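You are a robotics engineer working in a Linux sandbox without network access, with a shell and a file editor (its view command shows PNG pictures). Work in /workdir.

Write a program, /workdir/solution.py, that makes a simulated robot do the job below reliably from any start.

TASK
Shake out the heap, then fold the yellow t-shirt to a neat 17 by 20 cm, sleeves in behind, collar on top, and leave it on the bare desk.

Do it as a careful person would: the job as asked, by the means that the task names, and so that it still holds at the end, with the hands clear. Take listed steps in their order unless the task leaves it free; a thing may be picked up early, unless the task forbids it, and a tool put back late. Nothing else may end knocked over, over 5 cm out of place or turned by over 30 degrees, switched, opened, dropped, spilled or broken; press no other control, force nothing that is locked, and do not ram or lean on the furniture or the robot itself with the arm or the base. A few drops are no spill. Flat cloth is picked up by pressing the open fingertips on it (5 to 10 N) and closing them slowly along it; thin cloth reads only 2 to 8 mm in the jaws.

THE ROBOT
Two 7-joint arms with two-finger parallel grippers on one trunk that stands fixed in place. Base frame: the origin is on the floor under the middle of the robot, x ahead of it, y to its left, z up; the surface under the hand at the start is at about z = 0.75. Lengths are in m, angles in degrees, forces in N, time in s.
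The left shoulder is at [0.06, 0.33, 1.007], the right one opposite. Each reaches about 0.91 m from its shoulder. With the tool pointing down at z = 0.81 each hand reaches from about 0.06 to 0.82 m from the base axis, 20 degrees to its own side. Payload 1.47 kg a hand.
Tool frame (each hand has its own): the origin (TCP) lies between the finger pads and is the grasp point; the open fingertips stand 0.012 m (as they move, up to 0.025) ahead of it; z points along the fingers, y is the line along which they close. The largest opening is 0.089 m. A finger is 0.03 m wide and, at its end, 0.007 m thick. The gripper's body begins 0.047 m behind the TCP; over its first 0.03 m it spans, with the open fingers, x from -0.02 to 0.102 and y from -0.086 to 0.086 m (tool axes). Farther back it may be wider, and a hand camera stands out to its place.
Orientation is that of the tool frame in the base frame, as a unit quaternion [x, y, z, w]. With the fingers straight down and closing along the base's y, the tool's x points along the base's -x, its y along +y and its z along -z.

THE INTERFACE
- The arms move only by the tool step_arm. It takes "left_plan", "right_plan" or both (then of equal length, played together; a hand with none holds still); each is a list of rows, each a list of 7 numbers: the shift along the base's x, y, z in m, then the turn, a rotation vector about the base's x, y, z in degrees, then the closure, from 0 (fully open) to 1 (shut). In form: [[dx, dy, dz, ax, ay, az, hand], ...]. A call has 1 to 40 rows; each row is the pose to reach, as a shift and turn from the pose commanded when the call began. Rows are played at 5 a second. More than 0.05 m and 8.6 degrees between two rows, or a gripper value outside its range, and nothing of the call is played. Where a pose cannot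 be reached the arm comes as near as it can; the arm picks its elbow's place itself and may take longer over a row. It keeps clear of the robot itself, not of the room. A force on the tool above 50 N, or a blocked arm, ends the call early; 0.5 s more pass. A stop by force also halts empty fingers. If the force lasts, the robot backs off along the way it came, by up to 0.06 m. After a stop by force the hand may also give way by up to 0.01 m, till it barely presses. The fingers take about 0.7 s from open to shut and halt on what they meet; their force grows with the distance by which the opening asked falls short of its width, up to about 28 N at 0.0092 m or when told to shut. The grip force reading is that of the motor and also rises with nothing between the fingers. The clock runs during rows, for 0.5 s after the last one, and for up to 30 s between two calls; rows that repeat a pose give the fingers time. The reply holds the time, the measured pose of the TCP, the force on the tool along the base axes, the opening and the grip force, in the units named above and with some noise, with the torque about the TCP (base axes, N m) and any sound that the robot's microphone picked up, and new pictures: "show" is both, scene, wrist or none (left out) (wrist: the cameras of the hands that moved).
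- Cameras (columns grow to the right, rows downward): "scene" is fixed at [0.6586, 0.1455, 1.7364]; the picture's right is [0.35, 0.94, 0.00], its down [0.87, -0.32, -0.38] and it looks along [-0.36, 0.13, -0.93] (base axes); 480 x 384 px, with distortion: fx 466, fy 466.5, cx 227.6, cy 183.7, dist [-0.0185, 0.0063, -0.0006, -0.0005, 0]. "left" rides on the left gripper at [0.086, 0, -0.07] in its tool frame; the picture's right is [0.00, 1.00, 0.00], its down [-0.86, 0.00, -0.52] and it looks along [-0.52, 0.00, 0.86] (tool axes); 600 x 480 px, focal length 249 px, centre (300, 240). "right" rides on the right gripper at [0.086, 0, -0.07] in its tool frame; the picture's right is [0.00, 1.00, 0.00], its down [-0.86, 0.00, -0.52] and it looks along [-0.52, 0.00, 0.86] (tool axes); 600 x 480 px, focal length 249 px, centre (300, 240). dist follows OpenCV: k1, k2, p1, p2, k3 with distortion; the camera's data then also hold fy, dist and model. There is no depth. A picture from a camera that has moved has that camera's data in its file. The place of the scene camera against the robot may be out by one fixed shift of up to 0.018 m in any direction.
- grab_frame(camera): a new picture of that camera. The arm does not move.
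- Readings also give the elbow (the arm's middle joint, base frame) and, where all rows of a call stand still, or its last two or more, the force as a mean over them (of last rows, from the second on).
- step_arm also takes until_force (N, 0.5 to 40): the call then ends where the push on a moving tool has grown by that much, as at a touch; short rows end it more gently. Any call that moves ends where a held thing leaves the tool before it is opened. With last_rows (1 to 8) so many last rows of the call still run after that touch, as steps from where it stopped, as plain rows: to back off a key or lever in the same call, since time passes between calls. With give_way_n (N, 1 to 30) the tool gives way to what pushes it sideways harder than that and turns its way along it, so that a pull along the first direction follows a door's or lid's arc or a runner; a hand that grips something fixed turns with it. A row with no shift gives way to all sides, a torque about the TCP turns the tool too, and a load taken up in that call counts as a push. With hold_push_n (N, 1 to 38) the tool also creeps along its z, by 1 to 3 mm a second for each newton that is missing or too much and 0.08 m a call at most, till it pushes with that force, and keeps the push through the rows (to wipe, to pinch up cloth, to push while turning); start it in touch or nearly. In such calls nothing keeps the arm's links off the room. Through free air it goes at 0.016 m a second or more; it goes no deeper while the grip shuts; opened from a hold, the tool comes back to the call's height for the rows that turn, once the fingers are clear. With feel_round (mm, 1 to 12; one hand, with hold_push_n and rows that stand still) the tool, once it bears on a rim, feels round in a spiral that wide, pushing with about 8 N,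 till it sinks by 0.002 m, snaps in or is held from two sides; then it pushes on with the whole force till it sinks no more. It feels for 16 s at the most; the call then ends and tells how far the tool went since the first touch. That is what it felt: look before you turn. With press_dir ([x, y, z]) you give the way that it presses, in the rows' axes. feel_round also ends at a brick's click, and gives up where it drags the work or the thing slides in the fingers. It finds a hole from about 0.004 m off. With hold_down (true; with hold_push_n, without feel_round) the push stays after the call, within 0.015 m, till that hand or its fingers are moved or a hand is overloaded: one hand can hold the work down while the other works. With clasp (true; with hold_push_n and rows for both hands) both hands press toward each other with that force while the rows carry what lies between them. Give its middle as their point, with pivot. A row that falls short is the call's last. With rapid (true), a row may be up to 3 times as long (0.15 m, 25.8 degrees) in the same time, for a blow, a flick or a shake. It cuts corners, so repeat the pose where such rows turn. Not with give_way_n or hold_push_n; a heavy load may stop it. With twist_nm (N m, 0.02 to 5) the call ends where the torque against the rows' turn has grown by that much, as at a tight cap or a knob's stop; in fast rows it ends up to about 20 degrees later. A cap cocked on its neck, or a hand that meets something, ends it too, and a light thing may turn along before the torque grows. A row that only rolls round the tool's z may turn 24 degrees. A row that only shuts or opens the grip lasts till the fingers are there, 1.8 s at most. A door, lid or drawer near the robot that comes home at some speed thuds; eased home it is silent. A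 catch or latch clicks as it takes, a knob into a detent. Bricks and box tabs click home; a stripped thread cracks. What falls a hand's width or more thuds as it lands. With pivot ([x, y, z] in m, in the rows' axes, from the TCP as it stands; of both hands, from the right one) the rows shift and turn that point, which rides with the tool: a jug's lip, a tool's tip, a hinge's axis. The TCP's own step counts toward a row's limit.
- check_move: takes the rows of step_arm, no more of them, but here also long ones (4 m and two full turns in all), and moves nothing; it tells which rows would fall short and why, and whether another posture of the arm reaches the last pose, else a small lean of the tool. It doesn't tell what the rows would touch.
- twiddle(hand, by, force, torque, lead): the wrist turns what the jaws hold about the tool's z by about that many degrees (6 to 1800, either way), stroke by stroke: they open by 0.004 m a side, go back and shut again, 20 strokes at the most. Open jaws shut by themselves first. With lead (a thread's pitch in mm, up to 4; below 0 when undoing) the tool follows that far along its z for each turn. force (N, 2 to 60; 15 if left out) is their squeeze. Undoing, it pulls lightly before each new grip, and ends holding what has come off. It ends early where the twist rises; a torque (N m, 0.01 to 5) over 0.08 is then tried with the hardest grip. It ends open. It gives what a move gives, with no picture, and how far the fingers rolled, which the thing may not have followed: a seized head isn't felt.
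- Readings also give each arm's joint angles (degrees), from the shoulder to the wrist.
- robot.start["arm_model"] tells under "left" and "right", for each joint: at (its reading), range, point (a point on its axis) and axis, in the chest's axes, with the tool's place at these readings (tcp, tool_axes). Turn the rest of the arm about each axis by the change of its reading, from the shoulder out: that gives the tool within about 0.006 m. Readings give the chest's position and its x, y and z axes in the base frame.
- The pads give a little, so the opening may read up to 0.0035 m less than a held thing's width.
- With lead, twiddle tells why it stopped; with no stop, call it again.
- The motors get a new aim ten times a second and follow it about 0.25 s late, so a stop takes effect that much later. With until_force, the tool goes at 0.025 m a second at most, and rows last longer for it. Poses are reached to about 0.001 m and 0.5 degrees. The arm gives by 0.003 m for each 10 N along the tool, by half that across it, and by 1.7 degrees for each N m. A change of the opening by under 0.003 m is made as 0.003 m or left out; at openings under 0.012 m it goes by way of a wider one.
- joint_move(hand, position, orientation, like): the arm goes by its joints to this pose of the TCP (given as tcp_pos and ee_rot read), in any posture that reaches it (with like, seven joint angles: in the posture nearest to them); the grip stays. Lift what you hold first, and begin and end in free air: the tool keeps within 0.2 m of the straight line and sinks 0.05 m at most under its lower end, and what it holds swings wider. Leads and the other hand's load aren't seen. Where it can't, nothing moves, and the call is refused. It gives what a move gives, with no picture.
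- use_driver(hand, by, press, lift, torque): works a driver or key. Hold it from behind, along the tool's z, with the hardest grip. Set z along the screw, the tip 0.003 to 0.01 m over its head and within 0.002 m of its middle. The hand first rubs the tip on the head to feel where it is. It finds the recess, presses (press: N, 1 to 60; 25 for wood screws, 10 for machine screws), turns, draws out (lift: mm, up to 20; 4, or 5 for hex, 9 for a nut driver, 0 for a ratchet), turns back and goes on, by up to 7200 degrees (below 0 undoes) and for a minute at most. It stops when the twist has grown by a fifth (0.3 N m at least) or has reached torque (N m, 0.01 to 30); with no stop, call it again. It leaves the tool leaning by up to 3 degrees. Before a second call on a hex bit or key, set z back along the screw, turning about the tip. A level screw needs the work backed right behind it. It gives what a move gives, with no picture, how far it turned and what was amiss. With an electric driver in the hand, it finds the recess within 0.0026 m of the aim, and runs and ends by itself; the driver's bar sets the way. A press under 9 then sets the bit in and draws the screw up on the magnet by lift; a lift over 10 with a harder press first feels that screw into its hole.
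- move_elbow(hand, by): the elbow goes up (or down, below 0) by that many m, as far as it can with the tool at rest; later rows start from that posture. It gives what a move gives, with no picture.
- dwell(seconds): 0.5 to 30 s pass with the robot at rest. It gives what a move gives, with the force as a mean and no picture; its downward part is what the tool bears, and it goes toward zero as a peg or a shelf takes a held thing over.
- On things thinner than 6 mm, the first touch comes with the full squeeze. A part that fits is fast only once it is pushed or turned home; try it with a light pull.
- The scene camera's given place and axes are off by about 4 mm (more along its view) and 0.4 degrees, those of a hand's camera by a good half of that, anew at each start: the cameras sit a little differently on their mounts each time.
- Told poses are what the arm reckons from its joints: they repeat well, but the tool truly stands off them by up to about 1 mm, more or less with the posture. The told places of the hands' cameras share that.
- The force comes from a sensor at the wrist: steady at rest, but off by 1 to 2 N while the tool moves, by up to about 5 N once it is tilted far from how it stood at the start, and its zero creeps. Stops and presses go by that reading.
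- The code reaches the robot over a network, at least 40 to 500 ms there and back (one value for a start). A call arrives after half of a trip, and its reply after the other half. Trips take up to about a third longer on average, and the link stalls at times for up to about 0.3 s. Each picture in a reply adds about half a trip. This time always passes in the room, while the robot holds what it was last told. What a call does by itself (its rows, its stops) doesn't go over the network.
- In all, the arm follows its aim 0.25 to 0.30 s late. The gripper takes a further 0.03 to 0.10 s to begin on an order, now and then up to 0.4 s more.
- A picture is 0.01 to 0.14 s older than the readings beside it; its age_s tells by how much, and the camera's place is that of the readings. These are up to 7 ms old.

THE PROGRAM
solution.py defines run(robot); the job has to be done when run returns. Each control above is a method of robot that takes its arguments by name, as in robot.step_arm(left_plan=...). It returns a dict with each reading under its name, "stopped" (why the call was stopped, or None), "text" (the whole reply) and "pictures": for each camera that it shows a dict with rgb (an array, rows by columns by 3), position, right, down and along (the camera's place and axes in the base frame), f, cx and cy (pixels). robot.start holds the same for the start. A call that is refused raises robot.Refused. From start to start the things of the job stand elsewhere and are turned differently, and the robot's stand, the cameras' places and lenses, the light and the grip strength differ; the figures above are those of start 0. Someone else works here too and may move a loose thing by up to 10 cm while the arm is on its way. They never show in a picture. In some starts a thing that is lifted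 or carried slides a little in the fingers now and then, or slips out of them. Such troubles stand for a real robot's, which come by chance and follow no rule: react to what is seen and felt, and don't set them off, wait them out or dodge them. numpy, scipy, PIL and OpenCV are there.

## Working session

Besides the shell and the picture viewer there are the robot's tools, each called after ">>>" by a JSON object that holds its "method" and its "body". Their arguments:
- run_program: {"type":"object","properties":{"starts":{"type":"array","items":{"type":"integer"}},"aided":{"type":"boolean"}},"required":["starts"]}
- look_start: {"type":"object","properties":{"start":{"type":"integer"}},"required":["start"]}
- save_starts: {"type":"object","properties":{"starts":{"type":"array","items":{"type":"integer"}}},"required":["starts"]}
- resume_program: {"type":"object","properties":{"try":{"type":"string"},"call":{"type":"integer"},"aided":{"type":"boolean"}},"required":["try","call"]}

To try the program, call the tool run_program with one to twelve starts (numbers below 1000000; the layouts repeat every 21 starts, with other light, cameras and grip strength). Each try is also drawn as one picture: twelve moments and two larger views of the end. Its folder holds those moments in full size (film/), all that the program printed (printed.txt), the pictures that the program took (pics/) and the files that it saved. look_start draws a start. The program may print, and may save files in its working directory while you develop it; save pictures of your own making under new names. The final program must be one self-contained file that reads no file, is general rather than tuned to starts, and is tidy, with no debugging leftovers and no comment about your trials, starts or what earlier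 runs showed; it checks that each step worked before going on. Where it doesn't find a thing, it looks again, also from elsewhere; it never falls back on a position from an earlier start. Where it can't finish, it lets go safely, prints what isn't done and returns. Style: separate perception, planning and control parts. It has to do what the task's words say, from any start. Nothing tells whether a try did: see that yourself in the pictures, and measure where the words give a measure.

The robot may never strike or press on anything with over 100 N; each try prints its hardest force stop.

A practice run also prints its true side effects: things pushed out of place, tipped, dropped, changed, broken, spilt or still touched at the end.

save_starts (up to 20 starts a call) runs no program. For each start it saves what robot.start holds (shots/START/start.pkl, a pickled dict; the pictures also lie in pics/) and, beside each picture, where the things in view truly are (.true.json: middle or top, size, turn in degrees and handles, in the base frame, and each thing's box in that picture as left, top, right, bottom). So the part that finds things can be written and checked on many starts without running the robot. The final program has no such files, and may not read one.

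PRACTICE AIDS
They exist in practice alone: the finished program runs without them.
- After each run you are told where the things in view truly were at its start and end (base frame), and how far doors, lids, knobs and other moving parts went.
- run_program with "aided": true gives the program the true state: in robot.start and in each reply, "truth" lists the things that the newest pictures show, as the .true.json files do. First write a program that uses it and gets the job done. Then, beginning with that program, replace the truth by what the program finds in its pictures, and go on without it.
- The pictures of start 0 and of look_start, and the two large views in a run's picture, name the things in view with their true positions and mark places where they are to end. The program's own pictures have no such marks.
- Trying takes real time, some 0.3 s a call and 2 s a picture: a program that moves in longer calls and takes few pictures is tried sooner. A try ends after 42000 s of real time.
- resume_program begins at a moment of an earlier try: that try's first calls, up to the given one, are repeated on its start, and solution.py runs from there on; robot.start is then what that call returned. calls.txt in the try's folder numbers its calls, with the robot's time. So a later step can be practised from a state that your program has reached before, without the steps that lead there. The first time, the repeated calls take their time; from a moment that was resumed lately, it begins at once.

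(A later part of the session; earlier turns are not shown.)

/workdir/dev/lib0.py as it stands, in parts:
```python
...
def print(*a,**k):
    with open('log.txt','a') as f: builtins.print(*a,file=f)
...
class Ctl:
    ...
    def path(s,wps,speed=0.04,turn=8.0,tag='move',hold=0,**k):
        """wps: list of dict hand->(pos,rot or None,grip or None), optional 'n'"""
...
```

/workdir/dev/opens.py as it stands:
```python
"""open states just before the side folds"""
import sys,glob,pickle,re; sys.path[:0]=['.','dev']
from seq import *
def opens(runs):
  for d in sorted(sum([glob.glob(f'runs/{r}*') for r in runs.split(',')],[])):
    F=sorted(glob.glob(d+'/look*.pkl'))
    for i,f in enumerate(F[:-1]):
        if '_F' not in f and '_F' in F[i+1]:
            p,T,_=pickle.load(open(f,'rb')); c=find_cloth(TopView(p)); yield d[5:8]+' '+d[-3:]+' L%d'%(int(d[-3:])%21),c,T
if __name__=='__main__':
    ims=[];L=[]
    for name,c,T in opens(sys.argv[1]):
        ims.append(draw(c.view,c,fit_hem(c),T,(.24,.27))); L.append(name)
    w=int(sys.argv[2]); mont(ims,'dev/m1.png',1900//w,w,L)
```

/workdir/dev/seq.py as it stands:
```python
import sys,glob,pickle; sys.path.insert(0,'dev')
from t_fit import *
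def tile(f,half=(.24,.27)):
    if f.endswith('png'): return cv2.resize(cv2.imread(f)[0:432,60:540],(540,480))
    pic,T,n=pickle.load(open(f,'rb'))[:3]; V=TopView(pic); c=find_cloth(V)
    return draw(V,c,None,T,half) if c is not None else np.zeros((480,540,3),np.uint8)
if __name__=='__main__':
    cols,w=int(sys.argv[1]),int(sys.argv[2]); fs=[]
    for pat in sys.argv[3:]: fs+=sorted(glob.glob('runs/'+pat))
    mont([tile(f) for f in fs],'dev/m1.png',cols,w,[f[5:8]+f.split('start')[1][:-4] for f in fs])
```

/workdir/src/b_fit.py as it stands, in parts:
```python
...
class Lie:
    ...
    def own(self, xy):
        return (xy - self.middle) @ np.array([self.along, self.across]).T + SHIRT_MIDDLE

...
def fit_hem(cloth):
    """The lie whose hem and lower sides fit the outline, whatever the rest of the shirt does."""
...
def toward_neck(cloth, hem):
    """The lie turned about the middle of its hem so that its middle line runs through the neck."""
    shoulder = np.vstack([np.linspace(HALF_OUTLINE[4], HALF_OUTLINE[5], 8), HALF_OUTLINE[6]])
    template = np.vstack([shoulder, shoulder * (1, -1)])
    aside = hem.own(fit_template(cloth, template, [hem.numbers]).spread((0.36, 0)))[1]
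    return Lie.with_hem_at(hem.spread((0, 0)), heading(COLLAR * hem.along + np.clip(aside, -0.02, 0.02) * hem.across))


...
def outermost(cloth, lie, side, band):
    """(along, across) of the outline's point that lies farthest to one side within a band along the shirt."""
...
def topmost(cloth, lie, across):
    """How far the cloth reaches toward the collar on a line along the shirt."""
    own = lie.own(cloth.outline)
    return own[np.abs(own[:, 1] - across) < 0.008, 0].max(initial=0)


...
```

View /workdir/dev/m1.png

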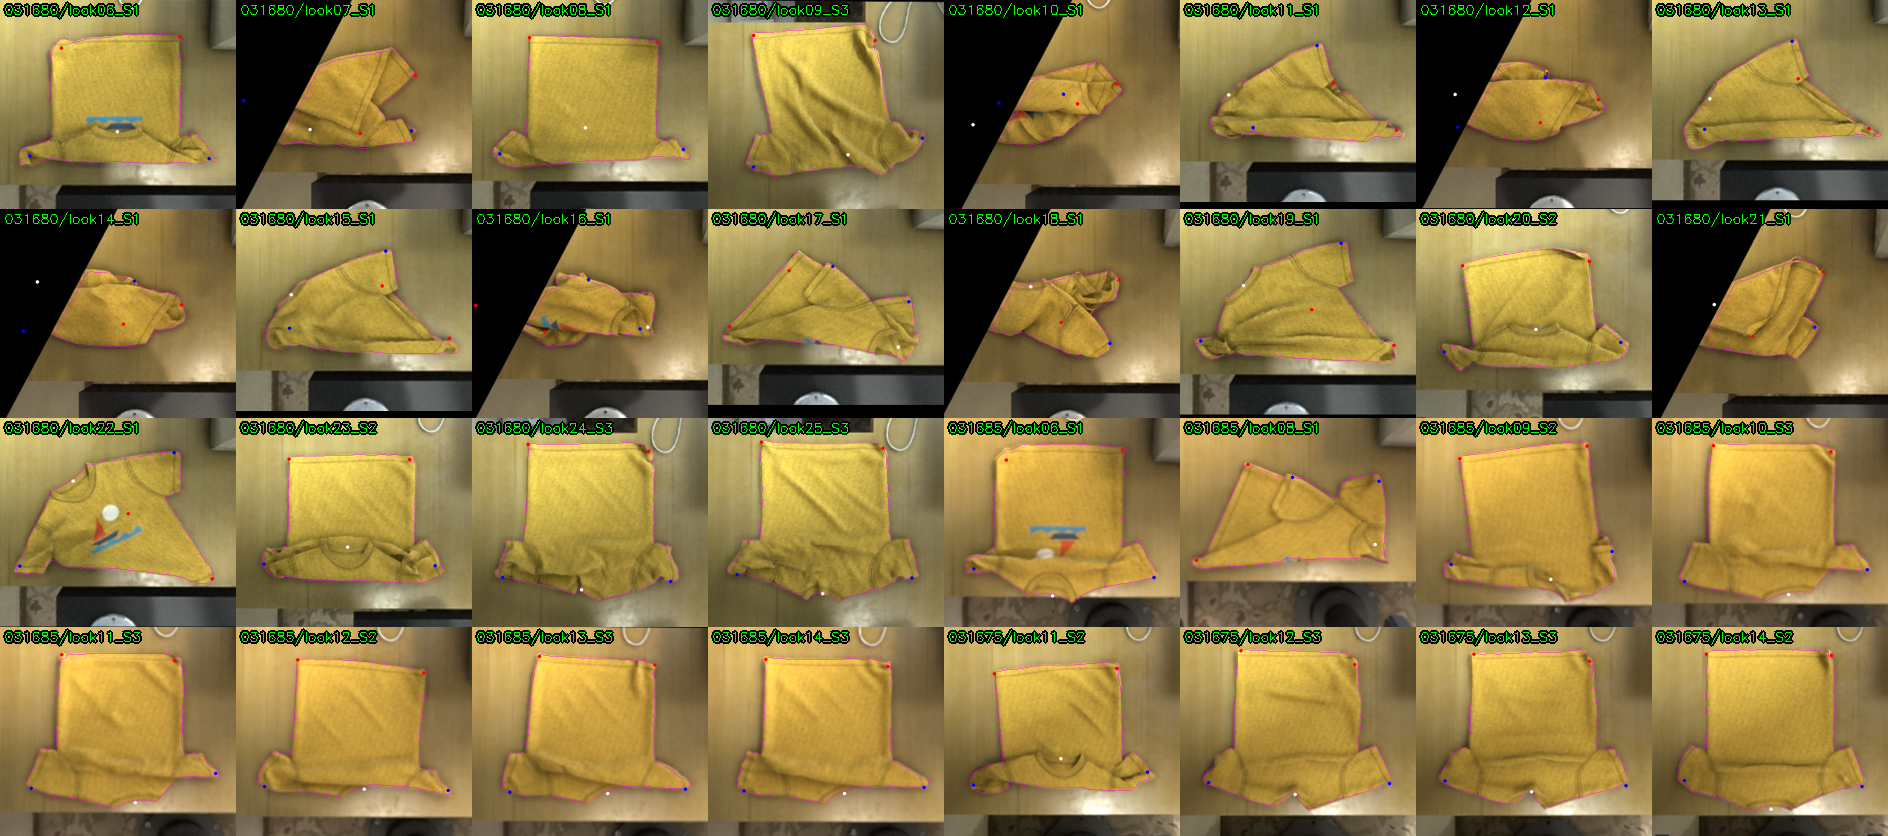

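```bash
cd /workdir; cat > dev/t_open.py <<'E'
import sys; sys.path[:0]=['.','dev']
from opens import *
R=[]
for name,c,T in opens(sys.argv[1]):
    h=fit_hem(c); l=toward_neck(c,h)
    R.append((T['lies_open'],name,round(c.area*1e3),'top',round(1e3*T['top_z']-750),'neck',round(1e3*l.own(np.array(T['neck'][:2]))[0]),[round(1e3*topmost(c,l,a)) for a in(-.1,-.045,0,.045,.1)],[round(1e3*outermost(c,l,s,(.18,.4))[1]) for s in(-1,1)]))
for r in sorted(R): print(*r)
E
python dev/t_open.py 027,030,031; python dev/opens.py 031 310
```

```text
0.88 030 654 L3 106 top 20 neck 365 [358, 388, 364, 382, 348] [174, 175]
0.88 030 656 L5 108 top 36 neck 356 [352, 369, 359, 365, 341] [232, 172]
0.88 030 661 L10 108 top 25 neck 362 [350, 370, 360, 385, 355] [201, 175]
0.88 030 664 L13 108 top 34 neck 356 [346, 368, 354, 364, 342] [222, 175]
0.88 030 665 L14 109 top 29 neck 357 [357, 374, 357, 363, 332] [193, 220]
0.88 031 673 L1 108 top 35 neck 359 [334, 364, 366, 377, 351] [194, 215]
0.88 031 680 L8 111 top 27 neck 346 [335, 361, 350, 364, 343] [217, 220]
0.89 030 662 L11 110 top 23 neck 364 [362, 382, 367, 387, 362] [185, 169]
0.89 031 682 L10 109 top 36 neck 366 [358, 377, 364, 382, 360] [198, 165]
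0.89 031 683 L11 106 top 21 neck 359 [350, 361, 352, 376, 359] [174, 178]
0.9 030 653 L2 111 top 31 neck 372 [361, 386, 372, 391, 359] [177, 175]
0.9 030 654 L3 109 top 27 neck 365 [361, 382, 370, 380, 349] [189, 181]
0.91 027 641 L11 112 top 28 neck 364 [357, 375, 367, 389, 369] [195, 196]
0.91 030 659 L8 110 top 46 neck 367 [351, 372, 361, 367, 342] [221, 179]
0.91 030 661 L10 112 top 24 neck 365 [359, 380, 365, 373, 345] [214, 173]
0.91 031 685 L13 116 top 29 neck 364 [358, 380, 361, 386, 357] [230, 208]
0.91 031 690 L18 112 top 28 neck 375 [359, 388, 373, 386, 359] [192, 198]
0.92 031 679 L7 116 top 25 neck 377 [367, 393, 382, 395, 362] [176, 226]
0.93 027 635 L5 114 top 22 neck 353 [350, 367, 354, 367, 346] [233, 223]
0.93 030 658 L7 115 top 31 neck 371 [357, 387, 369, 381, 355] [197, 229]
0.93 030 664 L13 114 top 26 neck 373 [356, 380, 371, 388, 358] [236, 178]
0.93 030 670 L19 114 top 27 neck 363 [356, 385, 375, 384, 352] [193, 222]
0.94 027 634 L4 117 top 21 neck 372 [356, 390, 376, 382, 352] [219, 229]
0.94 027 644 L14 115 top 24 neck 376 [356, 384, 370, 381, 355] [201, 225]
0.94 030 651 L0 115 top 19 neck 371 [357, 387, 369, 375, 353] [226, 220]
0.95 027 649 L19 118 top 17 neck 366 [359, 387, 369, 391, 360] [225, 223]
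0.95 030 653 L2 118 top 19 neck 367 [359, 382, 369, 388, 359] [228, 223]
0.95 030 665 L14 118 top 23 neck 370 [359, 384, 372, 378, 349] [233, 222]
0.95 030 667 L16 115 top 18 neck 366 [357, 381, 366, 376, 349] [229, 224]
0.95 031 672 L0 119 top 15 neck 367 [357, 380, 370, 382, 359] [235, 227]
0.95 031 675 L3 114 top 25 neck 366 [348, 372, 360, 365, 343] [212, 214]
0.95 031 677 L5 119 top 16 neck 380 [366, 388, 376, 386, 361] [234, 226]
0.95 031 686 L14 118 top 20 neck 370 [359, 385, 370, 381, 355] [231, 219]
0.96 027 630 L0 118 top 21 neck 369 [356, 385, 367, 386, 356] [225, 233]
0.96 027 640 L10 119 top 21 neck 372 [362, 386, 372, 386, 360] [213, 221]
0.96 031 689 L17 116 top 20 neck 365 [352, 385, 375, 383, 353] [224, 230]
```

View /workdir/dev/m1.png

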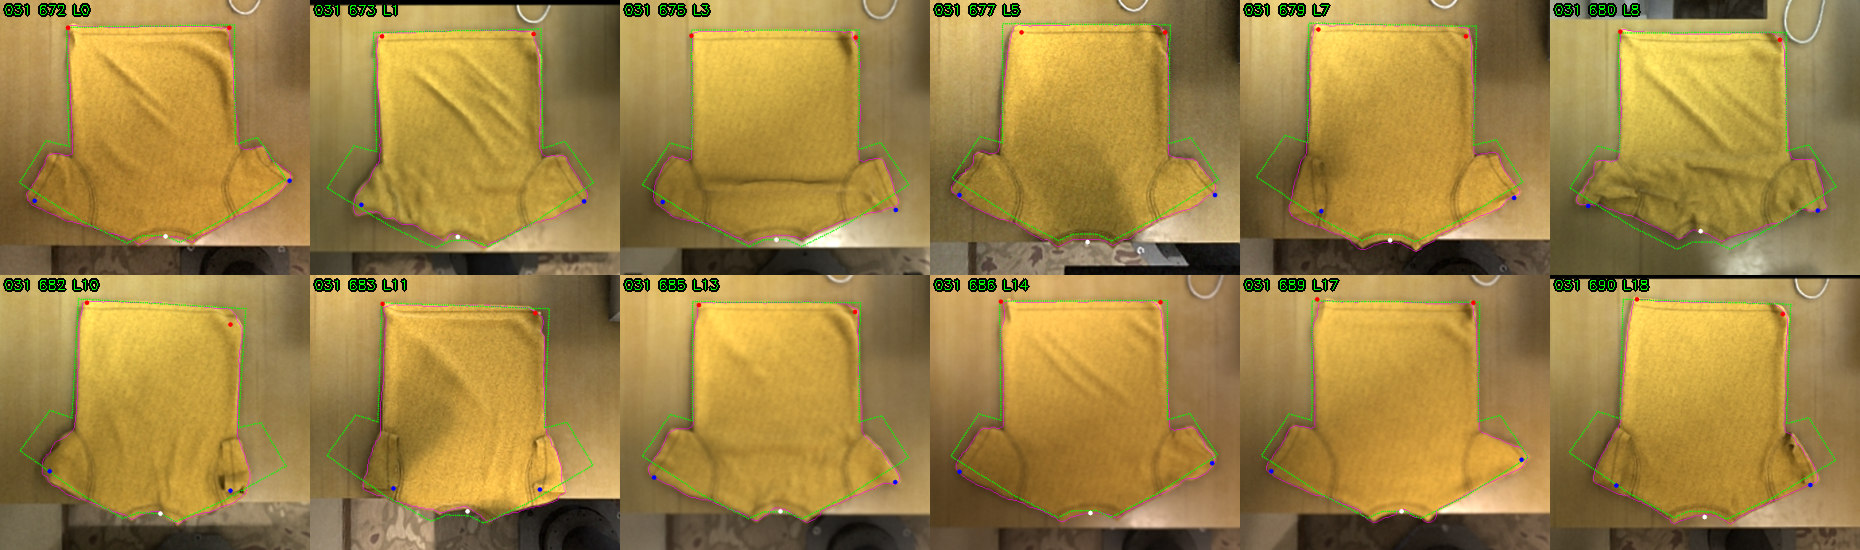

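```bash
cd /workdir && wc -l src/*.py && cat src/e_job.py
```

```text
   46 src/a_head.py
  273 src/b_fit.py
  219 src/b_see.py
  393 src/c_plan.py
  192 src/d_ctl.py
  420 src/e_job.py
 1543 total


class Handler:
    """What the hands do with cloth: look, pinch, shake, stretch, turn over, slide, let go."""

    def __init__(self, hands, plan):
        self.hands, self.plan = hands, plan

    def park_left(self):
        """The left arm is drawn back by its joints, which keeps its elbow turned away from the wall."""
        here, park = self.hands.pose('left'), self.plan.park('left')
        if np.linalg.norm(here.tip - park.tip) > 0.02:
            if here.height < 0.22:
                self.hands.move(self.rise(['left'], 0.24 - here.height))
            self.hands.straighten('left', park, ELBOW_IN)

    def _way(self, hand, goal):
        """Up, across and down to a goal, no higher than it takes to keep well clear of what is on the desk."""
        ends = self.hands.pose(hand), goal
        ways = [[pose if pose.height > height - 0.02 else
                 self.plan.toward(hand, above(pose.tip, height), pose.yaw, pose.tilt, 0.015) for pose in ends] + [goal]
                for height in (0, 0.09, THINGS_HEIGHT + 0.06)
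                if height or np.linalg.norm((ends[0].tip - goal.tip)[:2]) < 0.03]
        rooms = np.array([min(self.hands.room_through(hand, way), 0.05) for way in ways])
        return ways[np.argmax(rooms > rooms.max() - 0.004)]

    def travel(self, goals, grip=None, clear=()):
        """Takes free hands to their goals, and parks the hands in clear."""
        if 'left' in clear:
            self.park_left()
        goals = {**{hand: self.plan.park(hand) for hand in clear}, **goals}
        self.hands.keep_upright(*goals)
        ways = [self._way(hand, goal) for hand, goal in goals.items()]
        self.hands.move(*(dict(zip(goals, poses)) for poses in zip(*ways)), grip=grip, stride=0.048)

    def view(self, hand, xy, height, clear=(), thickness=0.003):
        self.travel({hand: self.plan.look(hand, xy, height)}, OPEN, clear)
        return find_cloth(TopView(self.hands.picture(hand), thickness), self.plan.desk.surround)

    def look(self, xy, height=0.4, thickness=0.003):
        """The whole shirt as seen from over it; it is sought along the desk if it is not near xy."""
        desk = self.plan.desk
        elsewhere = [np.array([(desk.near + desk.far) / 2, desk.left - back]) for back in (0.5, 0.2, 0.8)]
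        for _ in range(5):
            cloth = self.view('left', xy, height, ['right'], thickness)
            if cloth is not None and (cloth.whole or np.linalg.norm(cloth.centre - xy) < 0.04 < height - 0.35):
                return cloth
            if cloth is None and not elsewhere:
                break
            xy, height = elsewhere.pop(0) if cloth is None else cloth.centre, 0.42
        raise Lost('the shirt is not to be seen on the desk')

    def check_hold(self, hands):
        if not all(self.hands.holds(hand) for hand in hands):
            raise Setback('a hand holds no cloth')

    def pinch(self, poses, inward, opening=0.035, clear=()):
        """Presses the open fingertips on the cloth and closes them along it; one that gets none tries farther in."""
        wide, narrow = closure(opening), closure(0.013)
        for _ in range(3):
            self.travel({hand: pose.shifted(0.025 * UP) for hand, pose in poses.items()}, wide, clear)
            for hand, pose in poses.items():
                if not self.hands.move({hand: pose.shifted(-0.01 * UP)}, until_force=3, stride=0.014):
                    raise Setback('the fingers felt no desk')
            self.hands.step({hand: [[0] * 6 + [grip] for grip in ((wide + narrow) / 2, narrow)] for hand in poses},
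                            hold_push_n=7)
            self.hands.step({hand: [[0, 0, rise, 0, 0, 0, SHUT] for rise in (0.004, 0.005)] for hand in poses})
            poses = {hand: pose.shifted(np.r_[0.007 * unit(inward - pose.tip[:2]), 0])
                     for hand, pose in poses.items() if not self.hands.holds(hand)}
            if not poses:
                return
            clear = ()
        raise Setback('the fingers got no hold of the cloth')

    def rise(self, hands, by, shift=(0, 0)):
        poses = {hand: self.hands.pose(hand) for hand in hands}
        return {hand: self.plan.toward(hand, p.tip + (*shift, by), p.yaw, p.tilt, 0.015) for hand, p in poses.items()}

    def let_go(self, hands, opening=0.03, sweep=None):
        self.hands.move({hand: self.hands.pose(hand) for hand in hands}, grip=closure(opening))
        if sweep is not None:
            with contextlib.suppress(Setback):
                self.hands.move(self.rise(hands, 0.003, sweep), stride=0.02)
        self.hands.move(self.rise(hands, 0.07), stride=0.035)

    def shake(self, hands, ahead=0.0):
        jerk, rest = [ahead, 0, -0.1, 0, 0, 0, SHUT], [0] * 6 + [SHUT]
        self.hands.step({hand: [jerk, rest, jerk] + 4 * [rest] for hand in hands}, rapid=True)
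        self.check_hold(hands)

    def stretch(self, lie, along, height, span, limit):
        """Moves the hands apart till the cloth between them pulls; gives their distance."""
        poses = self.plan.pair(lie, along, height, span + 0.04)

        def pull_at(distance, rows):
            tips = self.plan.pair(lie, along, height, distance)
            self.hands.move(*rows * [{hand: poses[hand]._replace(tip=tips[hand].tip) for hand in HANDS}])
            self.check_hold(HANDS)
            return (self.hands.force('left') - self.hands.force('right'))[:2] @ lie.across / 2
        slack = pull_at(span, 3)
        while span < limit:
            span += 0.012
            if pull_at(span, 2) - slack > 0.9:
                break
        return span

    def lay(self, track):
        self.hands.move(*3 * track[:1])
        self.hands.move(*track[1:], stride=0.045)
        self.let_go(HANDS)

    def lay_over(self, track, sweep):
        """Carries a held edge along a track and strokes it on a little while letting go."""
        hands = list(track[0])
        with contextlib.suppress(Setback):
            self.hands.move(*track, stride=0.03)
        self.let_go(hands, 0.022, sweep * unit((track[-1][hands[0]].tip - track[0][hands[0]].tip)[:2]))

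    def touch(self, pose, opening, force):
        """Brings the left hand's fingertips down on the cloth till they press with a force."""
        self.travel({'left': pose.shifted(0.055 * UP)}, closure(opening))
        self.hands.move({'left': pose.shifted(-0.015 * UP)}, until_force=force, stride=0.014)

    def pat(self, pose):
        self.touch(pose, 0.075, 3)
        self.hands.move(self.rise(['left'], 0.065))

    def smooth(self, pose, way):
        """One finger holds the cloth down while the other is opened along it."""
        self.touch(pose, 0.02, 1)
        self.hands.step({'left': [[*(0.6 * (opening - 0.02) * way), 0.002 - 0.012 * (opening / FULL_OPENING) ** 2,
                                   0, 0, 0, closure(opening)] for opening in np.linspace(0.03, FULL_OPENING, 7)]})
        self.hands.move(self.rise(['left'], 0.08))

    def slide(self, xy, shift):
        """Moves the whole shirt along the desk under the left hand's fingertips."""
        self.touch(self.plan.touching('left', xy + shift)['left'].shifted((*-shift, 0)), 0.03, 1.5)
        self.hands.move({'left': self.hands.pose('left').shifted((*shift, 0))}, stride=0.015,
                        hold_push_n=3, press_dir=[0, 0, -1])
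        self.hands.move(self.rise(['left'], 0.08))

    def put_down(self):
        """Frees the hands; cloth that hangs in them is first taken over the desk and lowered."""
        holding = [hand for hand in HANDS if self.hands.holds(hand)]
        poses = [self.hands.pose(hand) for hand in holding]
        if any(pose.height > 0.06 or self.plan.desk.inset(pose.tip) < 0 for pose in poses):
            middle = self.plan.sheet_end.spread((-0.12, 0))
            apart = np.linalg.norm(poses[0].tip - poses[-1].tip) / 2
            for height in (max(0.3, poses[0].height), 0.1):
                tips = {hand: above(middle + (0, SIDE[hand] * apart), height) for hand in holding}
                goals = self.plan.both(tips) if len(tips) > 1 else {
                    holding[0]: self.plan.pose(holding[0], tips[holding[0]]),
                    other(holding[0]): self.plan.park(other(holding[0]))}
                with contextlib.suppress(*self.hands.troubles):
                    self.hands.move(goals)
        self.hands.step({hand: [[0] * 6 + [min(self.hands.grip[hand], closure(0.04))]] for hand in HANDS})
        for hand in HANDS:
            with contextlib.suppress(*self.hands.troubles):
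                self.hands.move(self.rise([hand], max(0, 0.2 - self.hands.pose(hand).height)))
        self.hands.raise_straight(0.19)


# ---------------------------------------------------------------- the job

WIDTH, LENGTH, TOLERANCE = 0.17, 0.20, 0.02
MOST_STEPS, MOST_FOLDINGS = 30, 3


def survey(hands):
    """Looks along the desk with the left hand's camera till the shirt and the desk's edges are found."""
    hands.raise_straight(0.36)
    y = min(hands.pose('left').tip[1], 0.4) - 0.04
    hands.straighten('right', Pose(np.array([0.35, -0.36, 1.1]), 0, 10))
    hands.straighten('left', Pose(np.array([0.42, y, 1.2]), 0, 20), ELBOW_IN)
    views = [TopView(hands.picture('left'))]
    cloth, reach = find_cloth(views[0]), Reach(y + 0.15)
    for x, aside in ((0.55, -0.2), (0.68, -0.1), (0.4, -0.1), (0.55, -0.4)):
        if cloth is None:
            hands.move({'left': reach.look('left', np.array([x, y + aside]), 0.44)})
            views.append(TopView(hands.picture('left')))
            cloth = find_cloth(views[-1])
    if cloth is None:
        raise Lost('the shirt is not to be seen')
    reach = hands.reach = Reach(find_edges(views, cloth)[2] or max(reach.wall, cloth.centre[1] + 0.1))
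    for count, shift in enumerate(((0.05, -0.5), (0.05, -0.2), (-0.05, -0.1), (0.17, -0.1))):
        with contextlib.suppress(Setback):
            hands.move({'left': reach.look('left', cloth.centre + shift, 0.44)}, stride=0.048)
        views.append(TopView(hands.picture('left')))
        edges = find_edges(views, cloth) if count else [None]
        if None not in edges:
            return Desk(views, cloth, *edges), cloth
    raise Lost("the desk's edges are not to be seen")


class Job:
    """Looks at the shirt and takes the step that its state calls for, till it is folded."""

    def __init__(self, robot):
        self.hands = Hands(robot)
        desk, cloth = survey(self.hands)
        self.plan = self.hands.reach = Planner(desk)
        self.handler = Handler(self.hands, self.plan)
        self.place = cloth.centre
        self.tried, self.steps, self.foldings = [], [], 0
        self.sided = False      # whether the last holds were chosen so as to lay the shirt on its front

    def run(self):
        """Gives what is amiss at the end, or None."""
        fault = 'the shirt is not spread out'
        for _ in range(MOST_STEPS):
            if not fault or self.foldings == MOST_FOLDINGS:
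                break
            try:
                step, *arguments = self.choose(Sheet(self.handler.look(self.place), not self.sided))
                self.steps = [step] if step == self.shake_out else self.steps + [step]
                fault = step(*arguments)
            except self.hands.troubles as trouble:
                print('Setback:', trouble)
                fault, self.sided = 'the shirt is not folded', False
                self.handler.put_down()
        return fault

    def choose(self, sheet):
        """The next step and its arguments; no way of spreading the shirt is tried more than twice running."""
        cloth, lie, hem = sheet.cloth, sheet.lie, sheet.hem
        self.place = cloth.centre
        self.sided = sheet.front_up is not None
        if self.steps and hem and hem.along @ self.plan.spot.along > 0.8 and not sheet.hem_front_up():
            if sheet.lies_open() and self.plan.suits(hem):
                return self.fold, cloth, toward_neck(cloth, hem)
            tries = 2 if sheet.sleeves_out() else 1
            if self.steps[-tries:] != tries * [self.draw_out] and self.plan.margin(self.plan.hem_holds(hem)) > -0.022:
                return self.draw_out, cloth, hem
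            lie = lie or hem
        if self.steps and lie and max(map(self.steps.count, (self.lay_by_sleeves, self.draw_out))) < 3:
            sleeves = {side: cloth.just_inside(lie.place(SLEEVE_HOLD * (1, side))) for side in (-1, 1)}
            is_front_up = unit(sleeves[1] - sleeves[-1])[1] > 0 if sheet.front_up is None else sheet.front_up
            holds = {hand: sleeves[side_for(hand, is_front_up)] for hand in HANDS}
            if (unit(holds['left'] - holds['right'])[1] > 0.3
                    and self.plan.margin(self.plan.touching_both(holds)) > -0.022):
                return self.lay_by_sleeves, holds
        return self.shake_out, *self.plan.first_hold(self.corners(sheet), self.tried)

    @staticmethod
    def corners(sheet):
        """(hand, place, cost) for picking the shirt up; cheap are those that will lay it on its front."""
        cloth, lie = sheet.cloth, sheet.lie
        choices = [(hand, xy, share) for hand in HANDS for xy, share in jutting_corners(cloth)]
        if lie is not None and sheet.front_up is not None:
            choices += [(hand, cloth.just_inside(lie.place((0.262, 0.21 * side_for(hand, sheet.front_up)))), -0.4)
                        for hand in HANDS]
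        if sheet.hem:
            choices += [(hand, sheet.hem.spread((0.016, 0.13 * side_for(hand, sheet.hem_front_up()))), -0.45)
                        for hand in HANDS]
        return choices

    def shake_out(self, hand, xy):
        """Lifts and shakes the shirt by a corner, gives its far end to the other hand and lays it down stretched."""
        plan, handler, end = self.plan, self.handler, self.plan.sheet_end
        self.tried = self.tried[-2:] + [xy]
        handler.pinch(plan.touching(hand, xy), self.place, clear=[other(hand)])
        self.hands.move(handler.rise([hand], 0.3, (0, -0.04 * SIDE[hand])))
        for turns_left in (2, 1, 0):
            middle, free = plan.trail_middle[hand], other(hand)
            if free == 'left':
                handler.park_left()
            self.hands.move({hand: plan.toward(hand, above(middle + (0, 0.05 * SIDE[hand]), 0.56), tilt=20),
                             free: plan.park(free)})
            handler.shake([hand])
            self.hands.move(*plan.trail(hand), stride=0.045)
            self.place = middle
            cloth = handler.view(free, middle - (0, 0.13 * SIDE[hand]), 0.33)
            handler.check_hold([hand])
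            if cloth is None:
                raise Setback("the shirt's free end is not to be seen")
            held = self.hands.pose(hand).tip[:2]
            far_end = plan.far_end(free, cloth, held)
            handler.pinch(plan.touching(free, far_end), held)
            span = max(0.2, np.linalg.norm(far_end - held) - 0.04)
            self.hands.move(handler.rise([free], 0.06), plan.pair(end, -0.12, 0.2, span))
            self.hands.keep_upright(*HANDS)
            span = handler.stretch(end, -0.12, 0.42, span, 0.46)
            if span > 0.36 or not turns_left:
                break
            self.hands.move({hand: self.hands.pose(hand)}, grip=OPEN)
            hand = free
        handler.shake(HANDS, 0.04)
        handler.lay(plan.laying(end, 0.26, span))
        self.place = end.spread((-0.12, 0))
        return 'the shirt is not spread out'

    def lay_by_sleeves(self, holds):
        """Shakes the shirt by both sleeves and lays it on its front, the hem away from the robot."""
        plan, handler, end = self.plan, self.handler, self.plan.sleeves_end
        handler.pinch(plan.touching_both(holds), self.place)
        self.hands.move(plan.both({hand: above(xy, 0.2) for hand, xy in holds.items()}))
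        span = min(np.linalg.norm(holds['left'] - holds['right']), 2 * SLEEVE_HOLD[1]) - 0.04
        span = handler.stretch(end, -0.1, 0.48, max(0.22, span), 2 * SLEEVE_HOLD[1] + 0.04)
        handler.shake(HANDS, 0.04)
        handler.lay(plan.laying(end, SLEEVE_HOLD[0], span))
        self.place = end.spread((-0.13, 0))
        return 'the shirt is not spread out'

    def draw_out(self, cloth, hem):
        """Opens the collar and the sleeves by lifting the hem, and draws the shirt out flat."""
        plan, handler = self.plan, self.handler
        handler.pinch(plan.hem_holds(hem), hem.middle, 0.03)
        tipping, spot = plan.tipping(hem, topmost(cloth, hem, 0))
        self.hands.move(handler.rise(HANDS, 0.04), *tipping)
        handler.check_hold(HANDS)
        self.hands.move(*plan.drawing_out(spot))
        handler.let_go(HANDS)
        self.place = spot.middle
        return 'the shirt is not folded'

    def fold(self, cloth, lie):
        self.foldings += 1
        return self.finish(self.fold_across(*self.fold_sides(cloth, lie)))

    def fold_sides(self, cloth, lie):
        """Turns the sleeves and then the lower sides in over the back, till all four stay there."""
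        flaps, turned = [(flap, side) for flap in (sleeve_fold, hem_fold) for side in (-1, 1)], set()
        for _ in range(9):
            ways = ((flap, side, flap(cloth, lie, side, (flap, side) in turned)) for flap, side in flaps)
            flap, side, way = next((way for way in ways if way[2]), (None, None, None))
            if way is None:
                return cloth, centred(cloth, lie)
            cloth, lie = self.fold_flap(cloth, lie, side, *way)
            turned.add((flap, side))
        raise Setback('a side of the shirt does not stay folded')

    def fold_flap(self, cloth, lie, side, start, end):
        _, hand, yaw = self.plan.side_fold(lie, side, start, end)
        start, end = (lie.spread(np.multiply(own, (1, side))) for own in (start, end))
        pose = self.plan.touching(hand, start, yaw)[hand]
        tips = arc(pose.tip + 0.006 * UP, pose.tip[:2] + end - start, pose.height + 0.016)
        try:
            self.handler.pinch({hand: pose}, end, 0.03, [other(hand)])
            self.handler.lay_over(self.plan.carry(hand, tips, yaw, pose.tilt), 0.015)
        except Setback as trouble:
            print('Setback:', trouble)
            self.handler.let_go([hand])
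        after = self.handler.look(lie.middle, 0.32)
        return after, follow(cloth, lie, after, lambda _, across: side * across < 0, lie)

    def fold_across(self, cloth, lie):
        """Turns the collar half over onto the hem half, with both hands."""
        plan, handler = self.plan, self.handler
        lack = 0.042 - plan.desk.inset(lie.spread(shoulders(cloth, lie))).min()
        if lack > 0.01:
            handler.slide(lie.spread((0.1, 0)), -lack * lie.along)
            cloth = handler.look(lie.middle - lack * lie.along, 0.32)
            lie = centred(cloth, lie)
        holds = shoulders(cloth, lie)
        poses = plan.at_shoulders(lie, holds)
        apart = {hand: np.r_[-0.05 * SIDE[hand] * lie.across, 0.11] for hand in HANDS}
        handler.travel({hand: pose.shifted(apart[hand]) for hand, pose in poses.items()})
        handler.pinch(poses, lie.middle, COLLAR_OPENING)
        holds[:, 0] -= COLLAR_OPENING / 2
        drawn = plan.drawn(lie, holds)
        self.hands.move({hand: pose.shifted(0.015 * UP) for hand, pose in poses.items()},
                        *plan.collar_raising(drawn, holds), stride=0.03)
        handler.check_hold(HANDS)
        lie = hem_half(self.hands.picture('left'), cloth, lie, drawn)
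        holds[:, 0] -= np.clip(drawn.own(lie.spread(holds * (0, 1)))[:, 0], -0.025, 0.025)
        handler.lay_over(plan.collar_laying(lie, holds), 0.045)
        with contextlib.suppress(Setback):
            self.hands.move({hand: handler.rise([hand], apart[hand][2], apart[hand][:2])[hand] for hand in HANDS})
        self.place = lie.spread((0.08, 0))
        return lie

    def finish(self, lie):
        """Makes the folded shirt lie flat and well inside the bare desk; gives what is amiss then, or None."""
        desk, patted = self.plan.desk, False
        for rounds_left in (3, 2, 1, 0):
            package = Package(self.handler.look(self.place, 0.3, 0.012), lie)
            self.place, lie = package.cloth.centre, package.lie
            placed = desk.room_round(package.cloth.outline) > 0.01
            if (placed and patted and package.collar_on_top) or not rounds_left:
                break
            if placed:
                self.flatten(package)
                patted = True
            else:
                self.place = np.array([desk.near + 0.18, self.place[1]])
                self.handler.slide(package.cloth.centre, self.place - package.cloth.centre)
        return self.fault_of(package)

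    def flatten(self, package):
        """Smooths a raised collar out and pats the folded shirt down from its fold to its collar."""
        plan, handler, lie = self.plan, self.handler, package.lie
        for across in () if package.collar_on_top else (-0.04, 0.04):
            with contextlib.suppress(Setback):
                handler.smooth(plan.on_package(lie, (0.085, across), -90), -lie.along)
        for own in zip(np.linspace(package.length - 0.025, 0.025, 6), 3 * (-0.018, 0.018)):
            with contextlib.suppress(Setback):
                handler.pat(plan.on_package(lie, own))

    def fault_of(self, package):
        print(f'Folded to {100 * package.width:.1f} by {100 * package.length:.1f} cm.')
        if max(abs(package.width - WIDTH), abs(package.length - LENGTH)) > TOLERANCE or package.fullness < 0.85:
            return 'the folded shirt is not a neat 17 by 20 cm'
        if not package.collar_on_top:
            return 'the collar does not lie flat on top'
        if self.plan.desk.room_round(package.cloth.outline) < 0:
            return 'the folded shirt is not on the bare desk'
        return None


def run(robot):
    job = None
    try:
        job = Job(robot)
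        fault = job.run()
    except (Lost, Setback, robot.Refused) as trouble:
        fault = str(trouble)
    if job is not None:
        with contextlib.suppress(*job.hands.troubles):
            job.handler.travel({}, OPEN, HANDS)
    print(f'Not done: {fault}.' if fault else 'Done: the shirt lies folded on the desk.')
```

```bash
cd /workdir && cat src/b_fit.py
```

```text
# The flat shirt in its own axes: along it from the hem toward the collar, then across it.
HALF_OUTLINE = np.array([(0, 0.146), (0.208, 0.145), (0.197, 0.184), (0.27, 0.232), (0.338, 0.125),
                         (0.378, 0.046), (0.366, 0.02)])
OUTLINE = np.vstack([HALF_OUTLINE, HALF_OUTLINE[::-1] * (1, -1)])
SHIRT_MIDDLE = np.array([0.19, 0.0])
HEM, COLLAR = HALF_OUTLINE[0, 1], HALF_OUTLINE[:, 0].max()


def resample(polygon, count):
    closed = np.vstack([polygon, polygon[:1]])
    along = np.r_[0, np.cumsum(np.linalg.norm(np.diff(closed, axis=0), axis=1))]
    stations = np.linspace(0, along[-1], count, endpoint=False)
    return np.column_stack([np.interp(stations, along, closed[:, i]) for i in (0, 1)])


SHIRT_FIELD = DistanceField.of_polygon(OUTLINE)
SHIRT_RIM = resample(OUTLINE, 90)


class Lie:
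    """How the shirt lies: place and heading of its main part, and at most one crease over which the rest is turned."""

    def __init__(self, numbers):
        self.numbers = np.asarray(numbers, float)
        self.middle = self.numbers[:2]
        self.along = direction(np.degrees(self.numbers[2]))
        self.across = left_of(self.along)
        self.creased = len(numbers) > 3
        if self.creased:
            self.normal, self.offset = direction(np.degrees(self.numbers[3])), self.numbers[4]
        self.error = np.inf

    @classmethod
    def with_hem_at(cls, xy, degrees):
        """A flat lie from the middle of its hem and the heading of its collar."""
        return cls([*(xy + SHIRT_MIDDLE[0] * direction(degrees)), np.radians(degrees)])

    def shifted(self, by):
        return Lie([*(self.middle + by), self.numbers[2]])

    def beyond(self, xy):
        """How far a place on the desk lies past the crease."""
        return xy @ self.normal - self.offset if self.creased else np.full(np.shape(xy)[:-1], -np.inf)

    def mirrored(self, xy):
        return xy - 2 * self.beyond(xy)[..., None] * self.normal

    def spread(self, own):
        """Where a point of the shirt would lie with the crease opened."""
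        return self.middle + (np.asarray(own) - SHIRT_MIDDLE) @ np.array([self.along, self.across])

    def place(self, own):
        xy = self.spread(own)
        return np.where(self.beyond(xy)[..., None] > 0, self.mirrored(xy), xy) if self.creased else xy

    def own(self, xy):
        return (xy - self.middle) @ np.array([self.along, self.across]).T + SHIRT_MIDDLE

    def layers(self, xy):
        """Signed distances from a place on the desk to the main part and to the turned part."""
        main = SHIRT_FIELD(self.own(xy))
        return main, SHIRT_FIELD(self.own(self.mirrored(xy))) if self.creased else np.full(main.shape, np.inf)

    def misfit(self, rim, field):
        return np.r_[np.maximum(self.beyond(rim), np.minimum(*self.layers(rim))),
                     np.maximum(0, field(self.place(SHIRT_RIM)))]


def rated(fit):
    lie = Lie(fit.x)
    lie.error = float(np.sqrt(np.mean(fit.fun ** 2)))
    return lie


def first_guesses(cloth, rim, crease, count):
    """The best few places and headings of the shirt on a coarse grid, for one crease or none."""
    steps = np.arange(-0.16, 0.161, 0.02)
    middles = cloth.centre + np.stack(np.meshgrid(steps, steps), -1).reshape(-1, 2)
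    sides = [rim[::2]]
    if crease:
        turned = Lie([0, 0, 0, *crease])
        middles = middles[turned.beyond(middles) < 0.01]
        sides = [rim[turned.beyond(rim) < -0.015][::2]]
        sides.append(turned.mirrored(sides[0]))
    guesses = []
    for angle in np.radians(np.arange(0, 360, 10)):
        lie = Lie([0, 0, angle])
        gaps = np.min([SHIRT_FIELD(lie.own(side - middles[:, None]), order=0) for side in sides], axis=0)
        costs = np.minimum(np.abs(gaps), 0.04).mean(1)
        guesses.append((costs.min(), [*middles[costs.argmin()], angle, *crease]))
    return [numbers for _, numbers in sorted(guesses)[:count]]


def fit_lie(cloth, creased):
    """The lie of a flat or of a once creased shirt whose outline is nearest to the one seen."""
    rim = resample(cloth.outline, 110)
    creases = [()]
    if creased:
        hull = cv2.approxPolyDP(cv2.convexHull(rim.astype(np.float32)), 0.012, True)[:, 0].astype(float)
        sides = sorted(zip(hull, np.roll(hull, -1, 0)), key=lambda side: -np.linalg.norm(side[1] - side[0]))[:4]
        normals = [left_of(unit(b - a)) * np.sign(left_of(b - a) @ (a - cloth.centre)) for a, b in sides]
        creases = [(np.radians(heading(n)), (rim @ n).max() - 0.004) for n in normals]
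    fits = [optimize.least_squares(lambda numbers: Lie(numbers).misfit(rim, cloth.field), guess, loss='cauchy',
                                   f_scale=0.01, x_scale=[1, 1, 5, 5, 1][:len(guess)], max_nfev=25)
            for crease in creases for guess in first_guesses(cloth, rim, crease, 6)]
    return rated(min(fits, key=lambda fit: fit.cost))


def fit_template(cloth, template, guesses):
    """The lie near one of the guesses that brings points of the shirt's edge nearest to the outline seen."""
    fits = [optimize.least_squares(lambda numbers: cloth.field(Lie(numbers).spread(template)), guess, loss='soft_l1',
                                   f_scale=0.004, x_scale=[1, 1, 5]) for guess in guesses]
    return rated(min(fits, key=lambda fit: fit.cost))


def fit_hem(cloth):
    """The lie whose hem and lower sides fit the outline, whatever the rest of the shirt does."""
    side = np.linspace((0.015, HEM), (0.16, HEM), 12)
    template = np.vstack([side, side * (1, -1), np.linspace((0, 0.015 - HEM), (0, HEM - 0.015), 16)])
    guesses = []
    for angle in np.radians(np.arange(0, 360, 5)):
        lie = Lie([0, 0, angle])
        along, across = lie.own(cloth.outline).T
        lower = across[along < along.min() + 0.1]
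        guess = [*lie.spread((along.min() + 0.004 + SHIRT_MIDDLE[0], (lower.min() + lower.max()) / 2)), angle]
        guesses.append((np.abs(cloth.field(Lie(guess).spread(template))).mean(), guess))
    return fit_template(cloth, template, [guess for _, guess in sorted(guesses)[:6]])


def toward_neck(cloth, hem):
    """The lie turned about the middle of its hem so that its middle line runs through the neck."""
    shoulder = np.vstack([np.linspace(HALF_OUTLINE[4], HALF_OUTLINE[5], 8), HALF_OUTLINE[6]])
    template = np.vstack([shoulder, shoulder * (1, -1)])
    aside = hem.own(fit_template(cloth, template, [hem.numbers]).spread((0.36, 0)))[1]
    return Lie.with_hem_at(hem.spread((0, 0)), heading(COLLAR * hem.along + np.clip(aside, -0.02, 0.02) * hem.across))


def seam_contrast(cloth, lie, radii, sweep):
    """How much darker than its sides the best matching arc near a seam of the collar is."""
    angles = np.radians(np.linspace(-sweep, sweep, 31))
    normals = np.column_stack([-np.cos(angles), np.sin(angles)])
    steps = np.arange(-0.012, 0.0121, 0.001)
    arcs = (COLLAR, 0) + normals * radii + np.stack(np.meshgrid(steps, steps), -1).reshape(-1, 1, 2)
    outer, seam, inner = (ndimage.map_coordinates(
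        cloth.view.light, np.moveaxis(to_cell(lie.place(arcs + aside * normals)), -1, 0), order=1)
        for aside in (0.005, 0, -0.005))
    return float(np.percentile(np.minimum(outer, inner) - seam, 30, axis=1).max())


def neckline_shows(cloth, lie):
    """Whether the deep neckline of the shirt's front is to be seen."""
    return seam_contrast(cloth, lie, (0.065, 0.056), 55) > 0.025


def front_up(cloth, lie, trust_back):
    """Whether the main part lies front up, told by the neckline; that of the back is the less certain sign."""
    turned = bool(lie.beyond(lie.spread((0.345, 0))) > 0)
    if neckline_shows(cloth, lie):
        return not turned
    if trust_back and seam_contrast(cloth, lie, (0.026, 0.06), 35) > 0.03:
        return turned
    return None


def outermost(cloth, lie, side, band):
    """(along, across) of the outline's point that lies farthest to one side within a band along the shirt."""
    own = lie.own(cloth.outline) * (1, side)
    own = own[(own[:, 0] > band[0]) & (own[:, 0] < band[1])]
    if not len(own):
        raise Setback('the shirt does not lie as expected')
    return own[own[:, 1].argmax()]


def hem_corner(cloth, lie, side):
    own = lie.own(cloth.outline) * (1, side)
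    return own[np.argmax(own[:, 1] - 0.6 * own[:, 0])]


def topmost(cloth, lie, across):
    """How far the cloth reaches toward the collar on a line along the shirt."""
    own = lie.own(cloth.outline)
    return own[np.abs(own[:, 1] - across) < 0.008, 0].max(initial=0)


def shoulders(cloth, lie):
    """Pinch places for the left and the right hand that take the shoulders with the flaps lying on them."""
    sides = [side * np.clip(outermost(cloth, lie, side, (0.29, 0.335))[1] - 0.011, 0.06, 0.085) for side in (-1, 1)]
    holds = np.array([(topmost(cloth, lie, across) - 0.02, across) for across in sides])
    if holds[:, 0].min() < 0.29:
        raise Setback('the collar end does not lie open')
    return holds


def follow(before, lie, cloth, kept, expected):
    """The lie after a move, from the part of the outline that kept its shape."""
    own = lie.own(resample(before.outline, 160))
    return fit_template(cloth, own[kept(*own.T)], [expected.shifted(step * expected.along).numbers
                                                   for step in (-0.03, 0, 0.03)])


def hem_half(picture, before, lie, expected):
    """The lie of the half that stays on the desk while the collar half is held up; as expected if it is not plain."""
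    along, across = np.moveaxis(expected.own(GRID), -1, 0)
    region = (along > -0.07) & (along < 0.13) & (np.abs(across) < 0.14)
    cloth = find_cloth(TopView(picture, 0.011), region, before.yellow)
    seen = cloth and follow(before, lie, cloth, lambda along, _: along < 0.09, expected)
    return seen if seen and seen.error < 0.008 and np.linalg.norm(seen.middle - expected.middle) < 0.05 else expected


def centred(cloth, lie):
    """The lie on the middle line of a shirt whose sides are folded in."""
    for _ in range(2):
        own = lie.own(cloth.points)
        stations = np.linspace(own[:, 0].min() + 0.04, own[:, 0].max() - 0.06, 14)
        middles = [(cut.min() + cut.max()) / 2 for cut in (own[np.abs(own[:, 0] - s) < 0.005, 1] for s in stations)]
        slope, offset = np.polyfit(stations, middles, 1)
        hem = np.percentile(own[np.abs(own[:, 1] - offset) < 0.05, 0], 0.5)
        lie = Lie.with_hem_at(lie.spread((hem, offset + slope * hem)), heading(lie.along + slope * lie.across))
    return lie


class Sheet:
    """What a look at the shirt tells before the folding begins."""

    def __init__(self, cloth, trust_back):
        self.cloth, self.lie, self.hem, self.front_up = cloth, None, None, None
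        if cloth.area < 0.05:
            return
        lie = min((fit_lie(cloth, creased) for creased in (False, True)), key=lambda fit: fit.error)
        hem = fit_hem(cloth)
        self.front_up = front_up(cloth, lie, trust_back)
        if lie.error < (0.0085 if self.front_up is None else 0.015):
            self.lie = lie
        if hem.error < 0.0065:
            self.hem = hem
            if self.lie is not None and self.front_up is None and self.lie.along @ hem.along > 0.9:
                self.front_up = self.hem_front_up() or None

    def hem_front_up(self):
        """Whether the part at the free hem lies front up."""
        if self.lie is not None and self.front_up is not None:
            return self.front_up != bool(self.lie.beyond(self.lie.spread((0.02, 0))) > 0)
        return (self.hem.own(self.cloth.print_points)[:, 0] < 0.23).sum() * CELL ** 2 > 0.0002

    def sleeves_out(self):
        return min(outermost(self.cloth, self.hem, side, (0.18, 0.4))[1] for side in (-1, 1)) > 0.168

    def lies_open(self):
        """Whether neither the collar nor a shoulder is turned over, and neither sleeve is tucked under the body."""
        tops = [topmost(self.cloth, self.hem, side * across) - least for side in (-1, 1)
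                for across, least in ((0, 0.35), (0.045, 0.358), (0.1, 0.333))]
        return self.cloth.area > 0.105 and self.sleeves_out() and min(tops) > 0


class Package:
    """The measures of the folded shirt; its lie begins at the end where the collar is."""

    def __init__(self, cloth, lie):
        view = cloth.view
        inked = (view.redness < np.median(view.redness[cloth.mask]) - 0.25) & (cloth.field.field < 0.018)
        cloth = Cloth(view, largest(morph(cloth.mask | inked, cv2.MORPH_CLOSE, 0.006)), inked)
        middle, sizes, angle = cv2.minAreaRect(cloth.outline.astype(np.float32))
        quarters = round((heading(lie.along) - angle) / 90)
        self.length, self.width = sizes[::-1] if quarters % 2 else sizes
        along = direction(angle + 90 * quarters)
        self.cloth, self.lie = cloth, Lie.with_hem_at(middle - along * self.length / 2, heading(along))
        self.fullness = cloth.area / (self.length * self.width)
        tops = [Lie.with_hem_at(self.lie.spread((COLLAR + short, aside)), heading(-along))
                for short in (0, 0.02, 0.04) for aside in (-0.012, 0.012)]
        self.collar_on_top = any(seam_contrast(cloth, top, (0.065, half_width), 65) > 0.015
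                                 for top in tops for half_width in np.arange(0.038, 0.063, 0.006))
```

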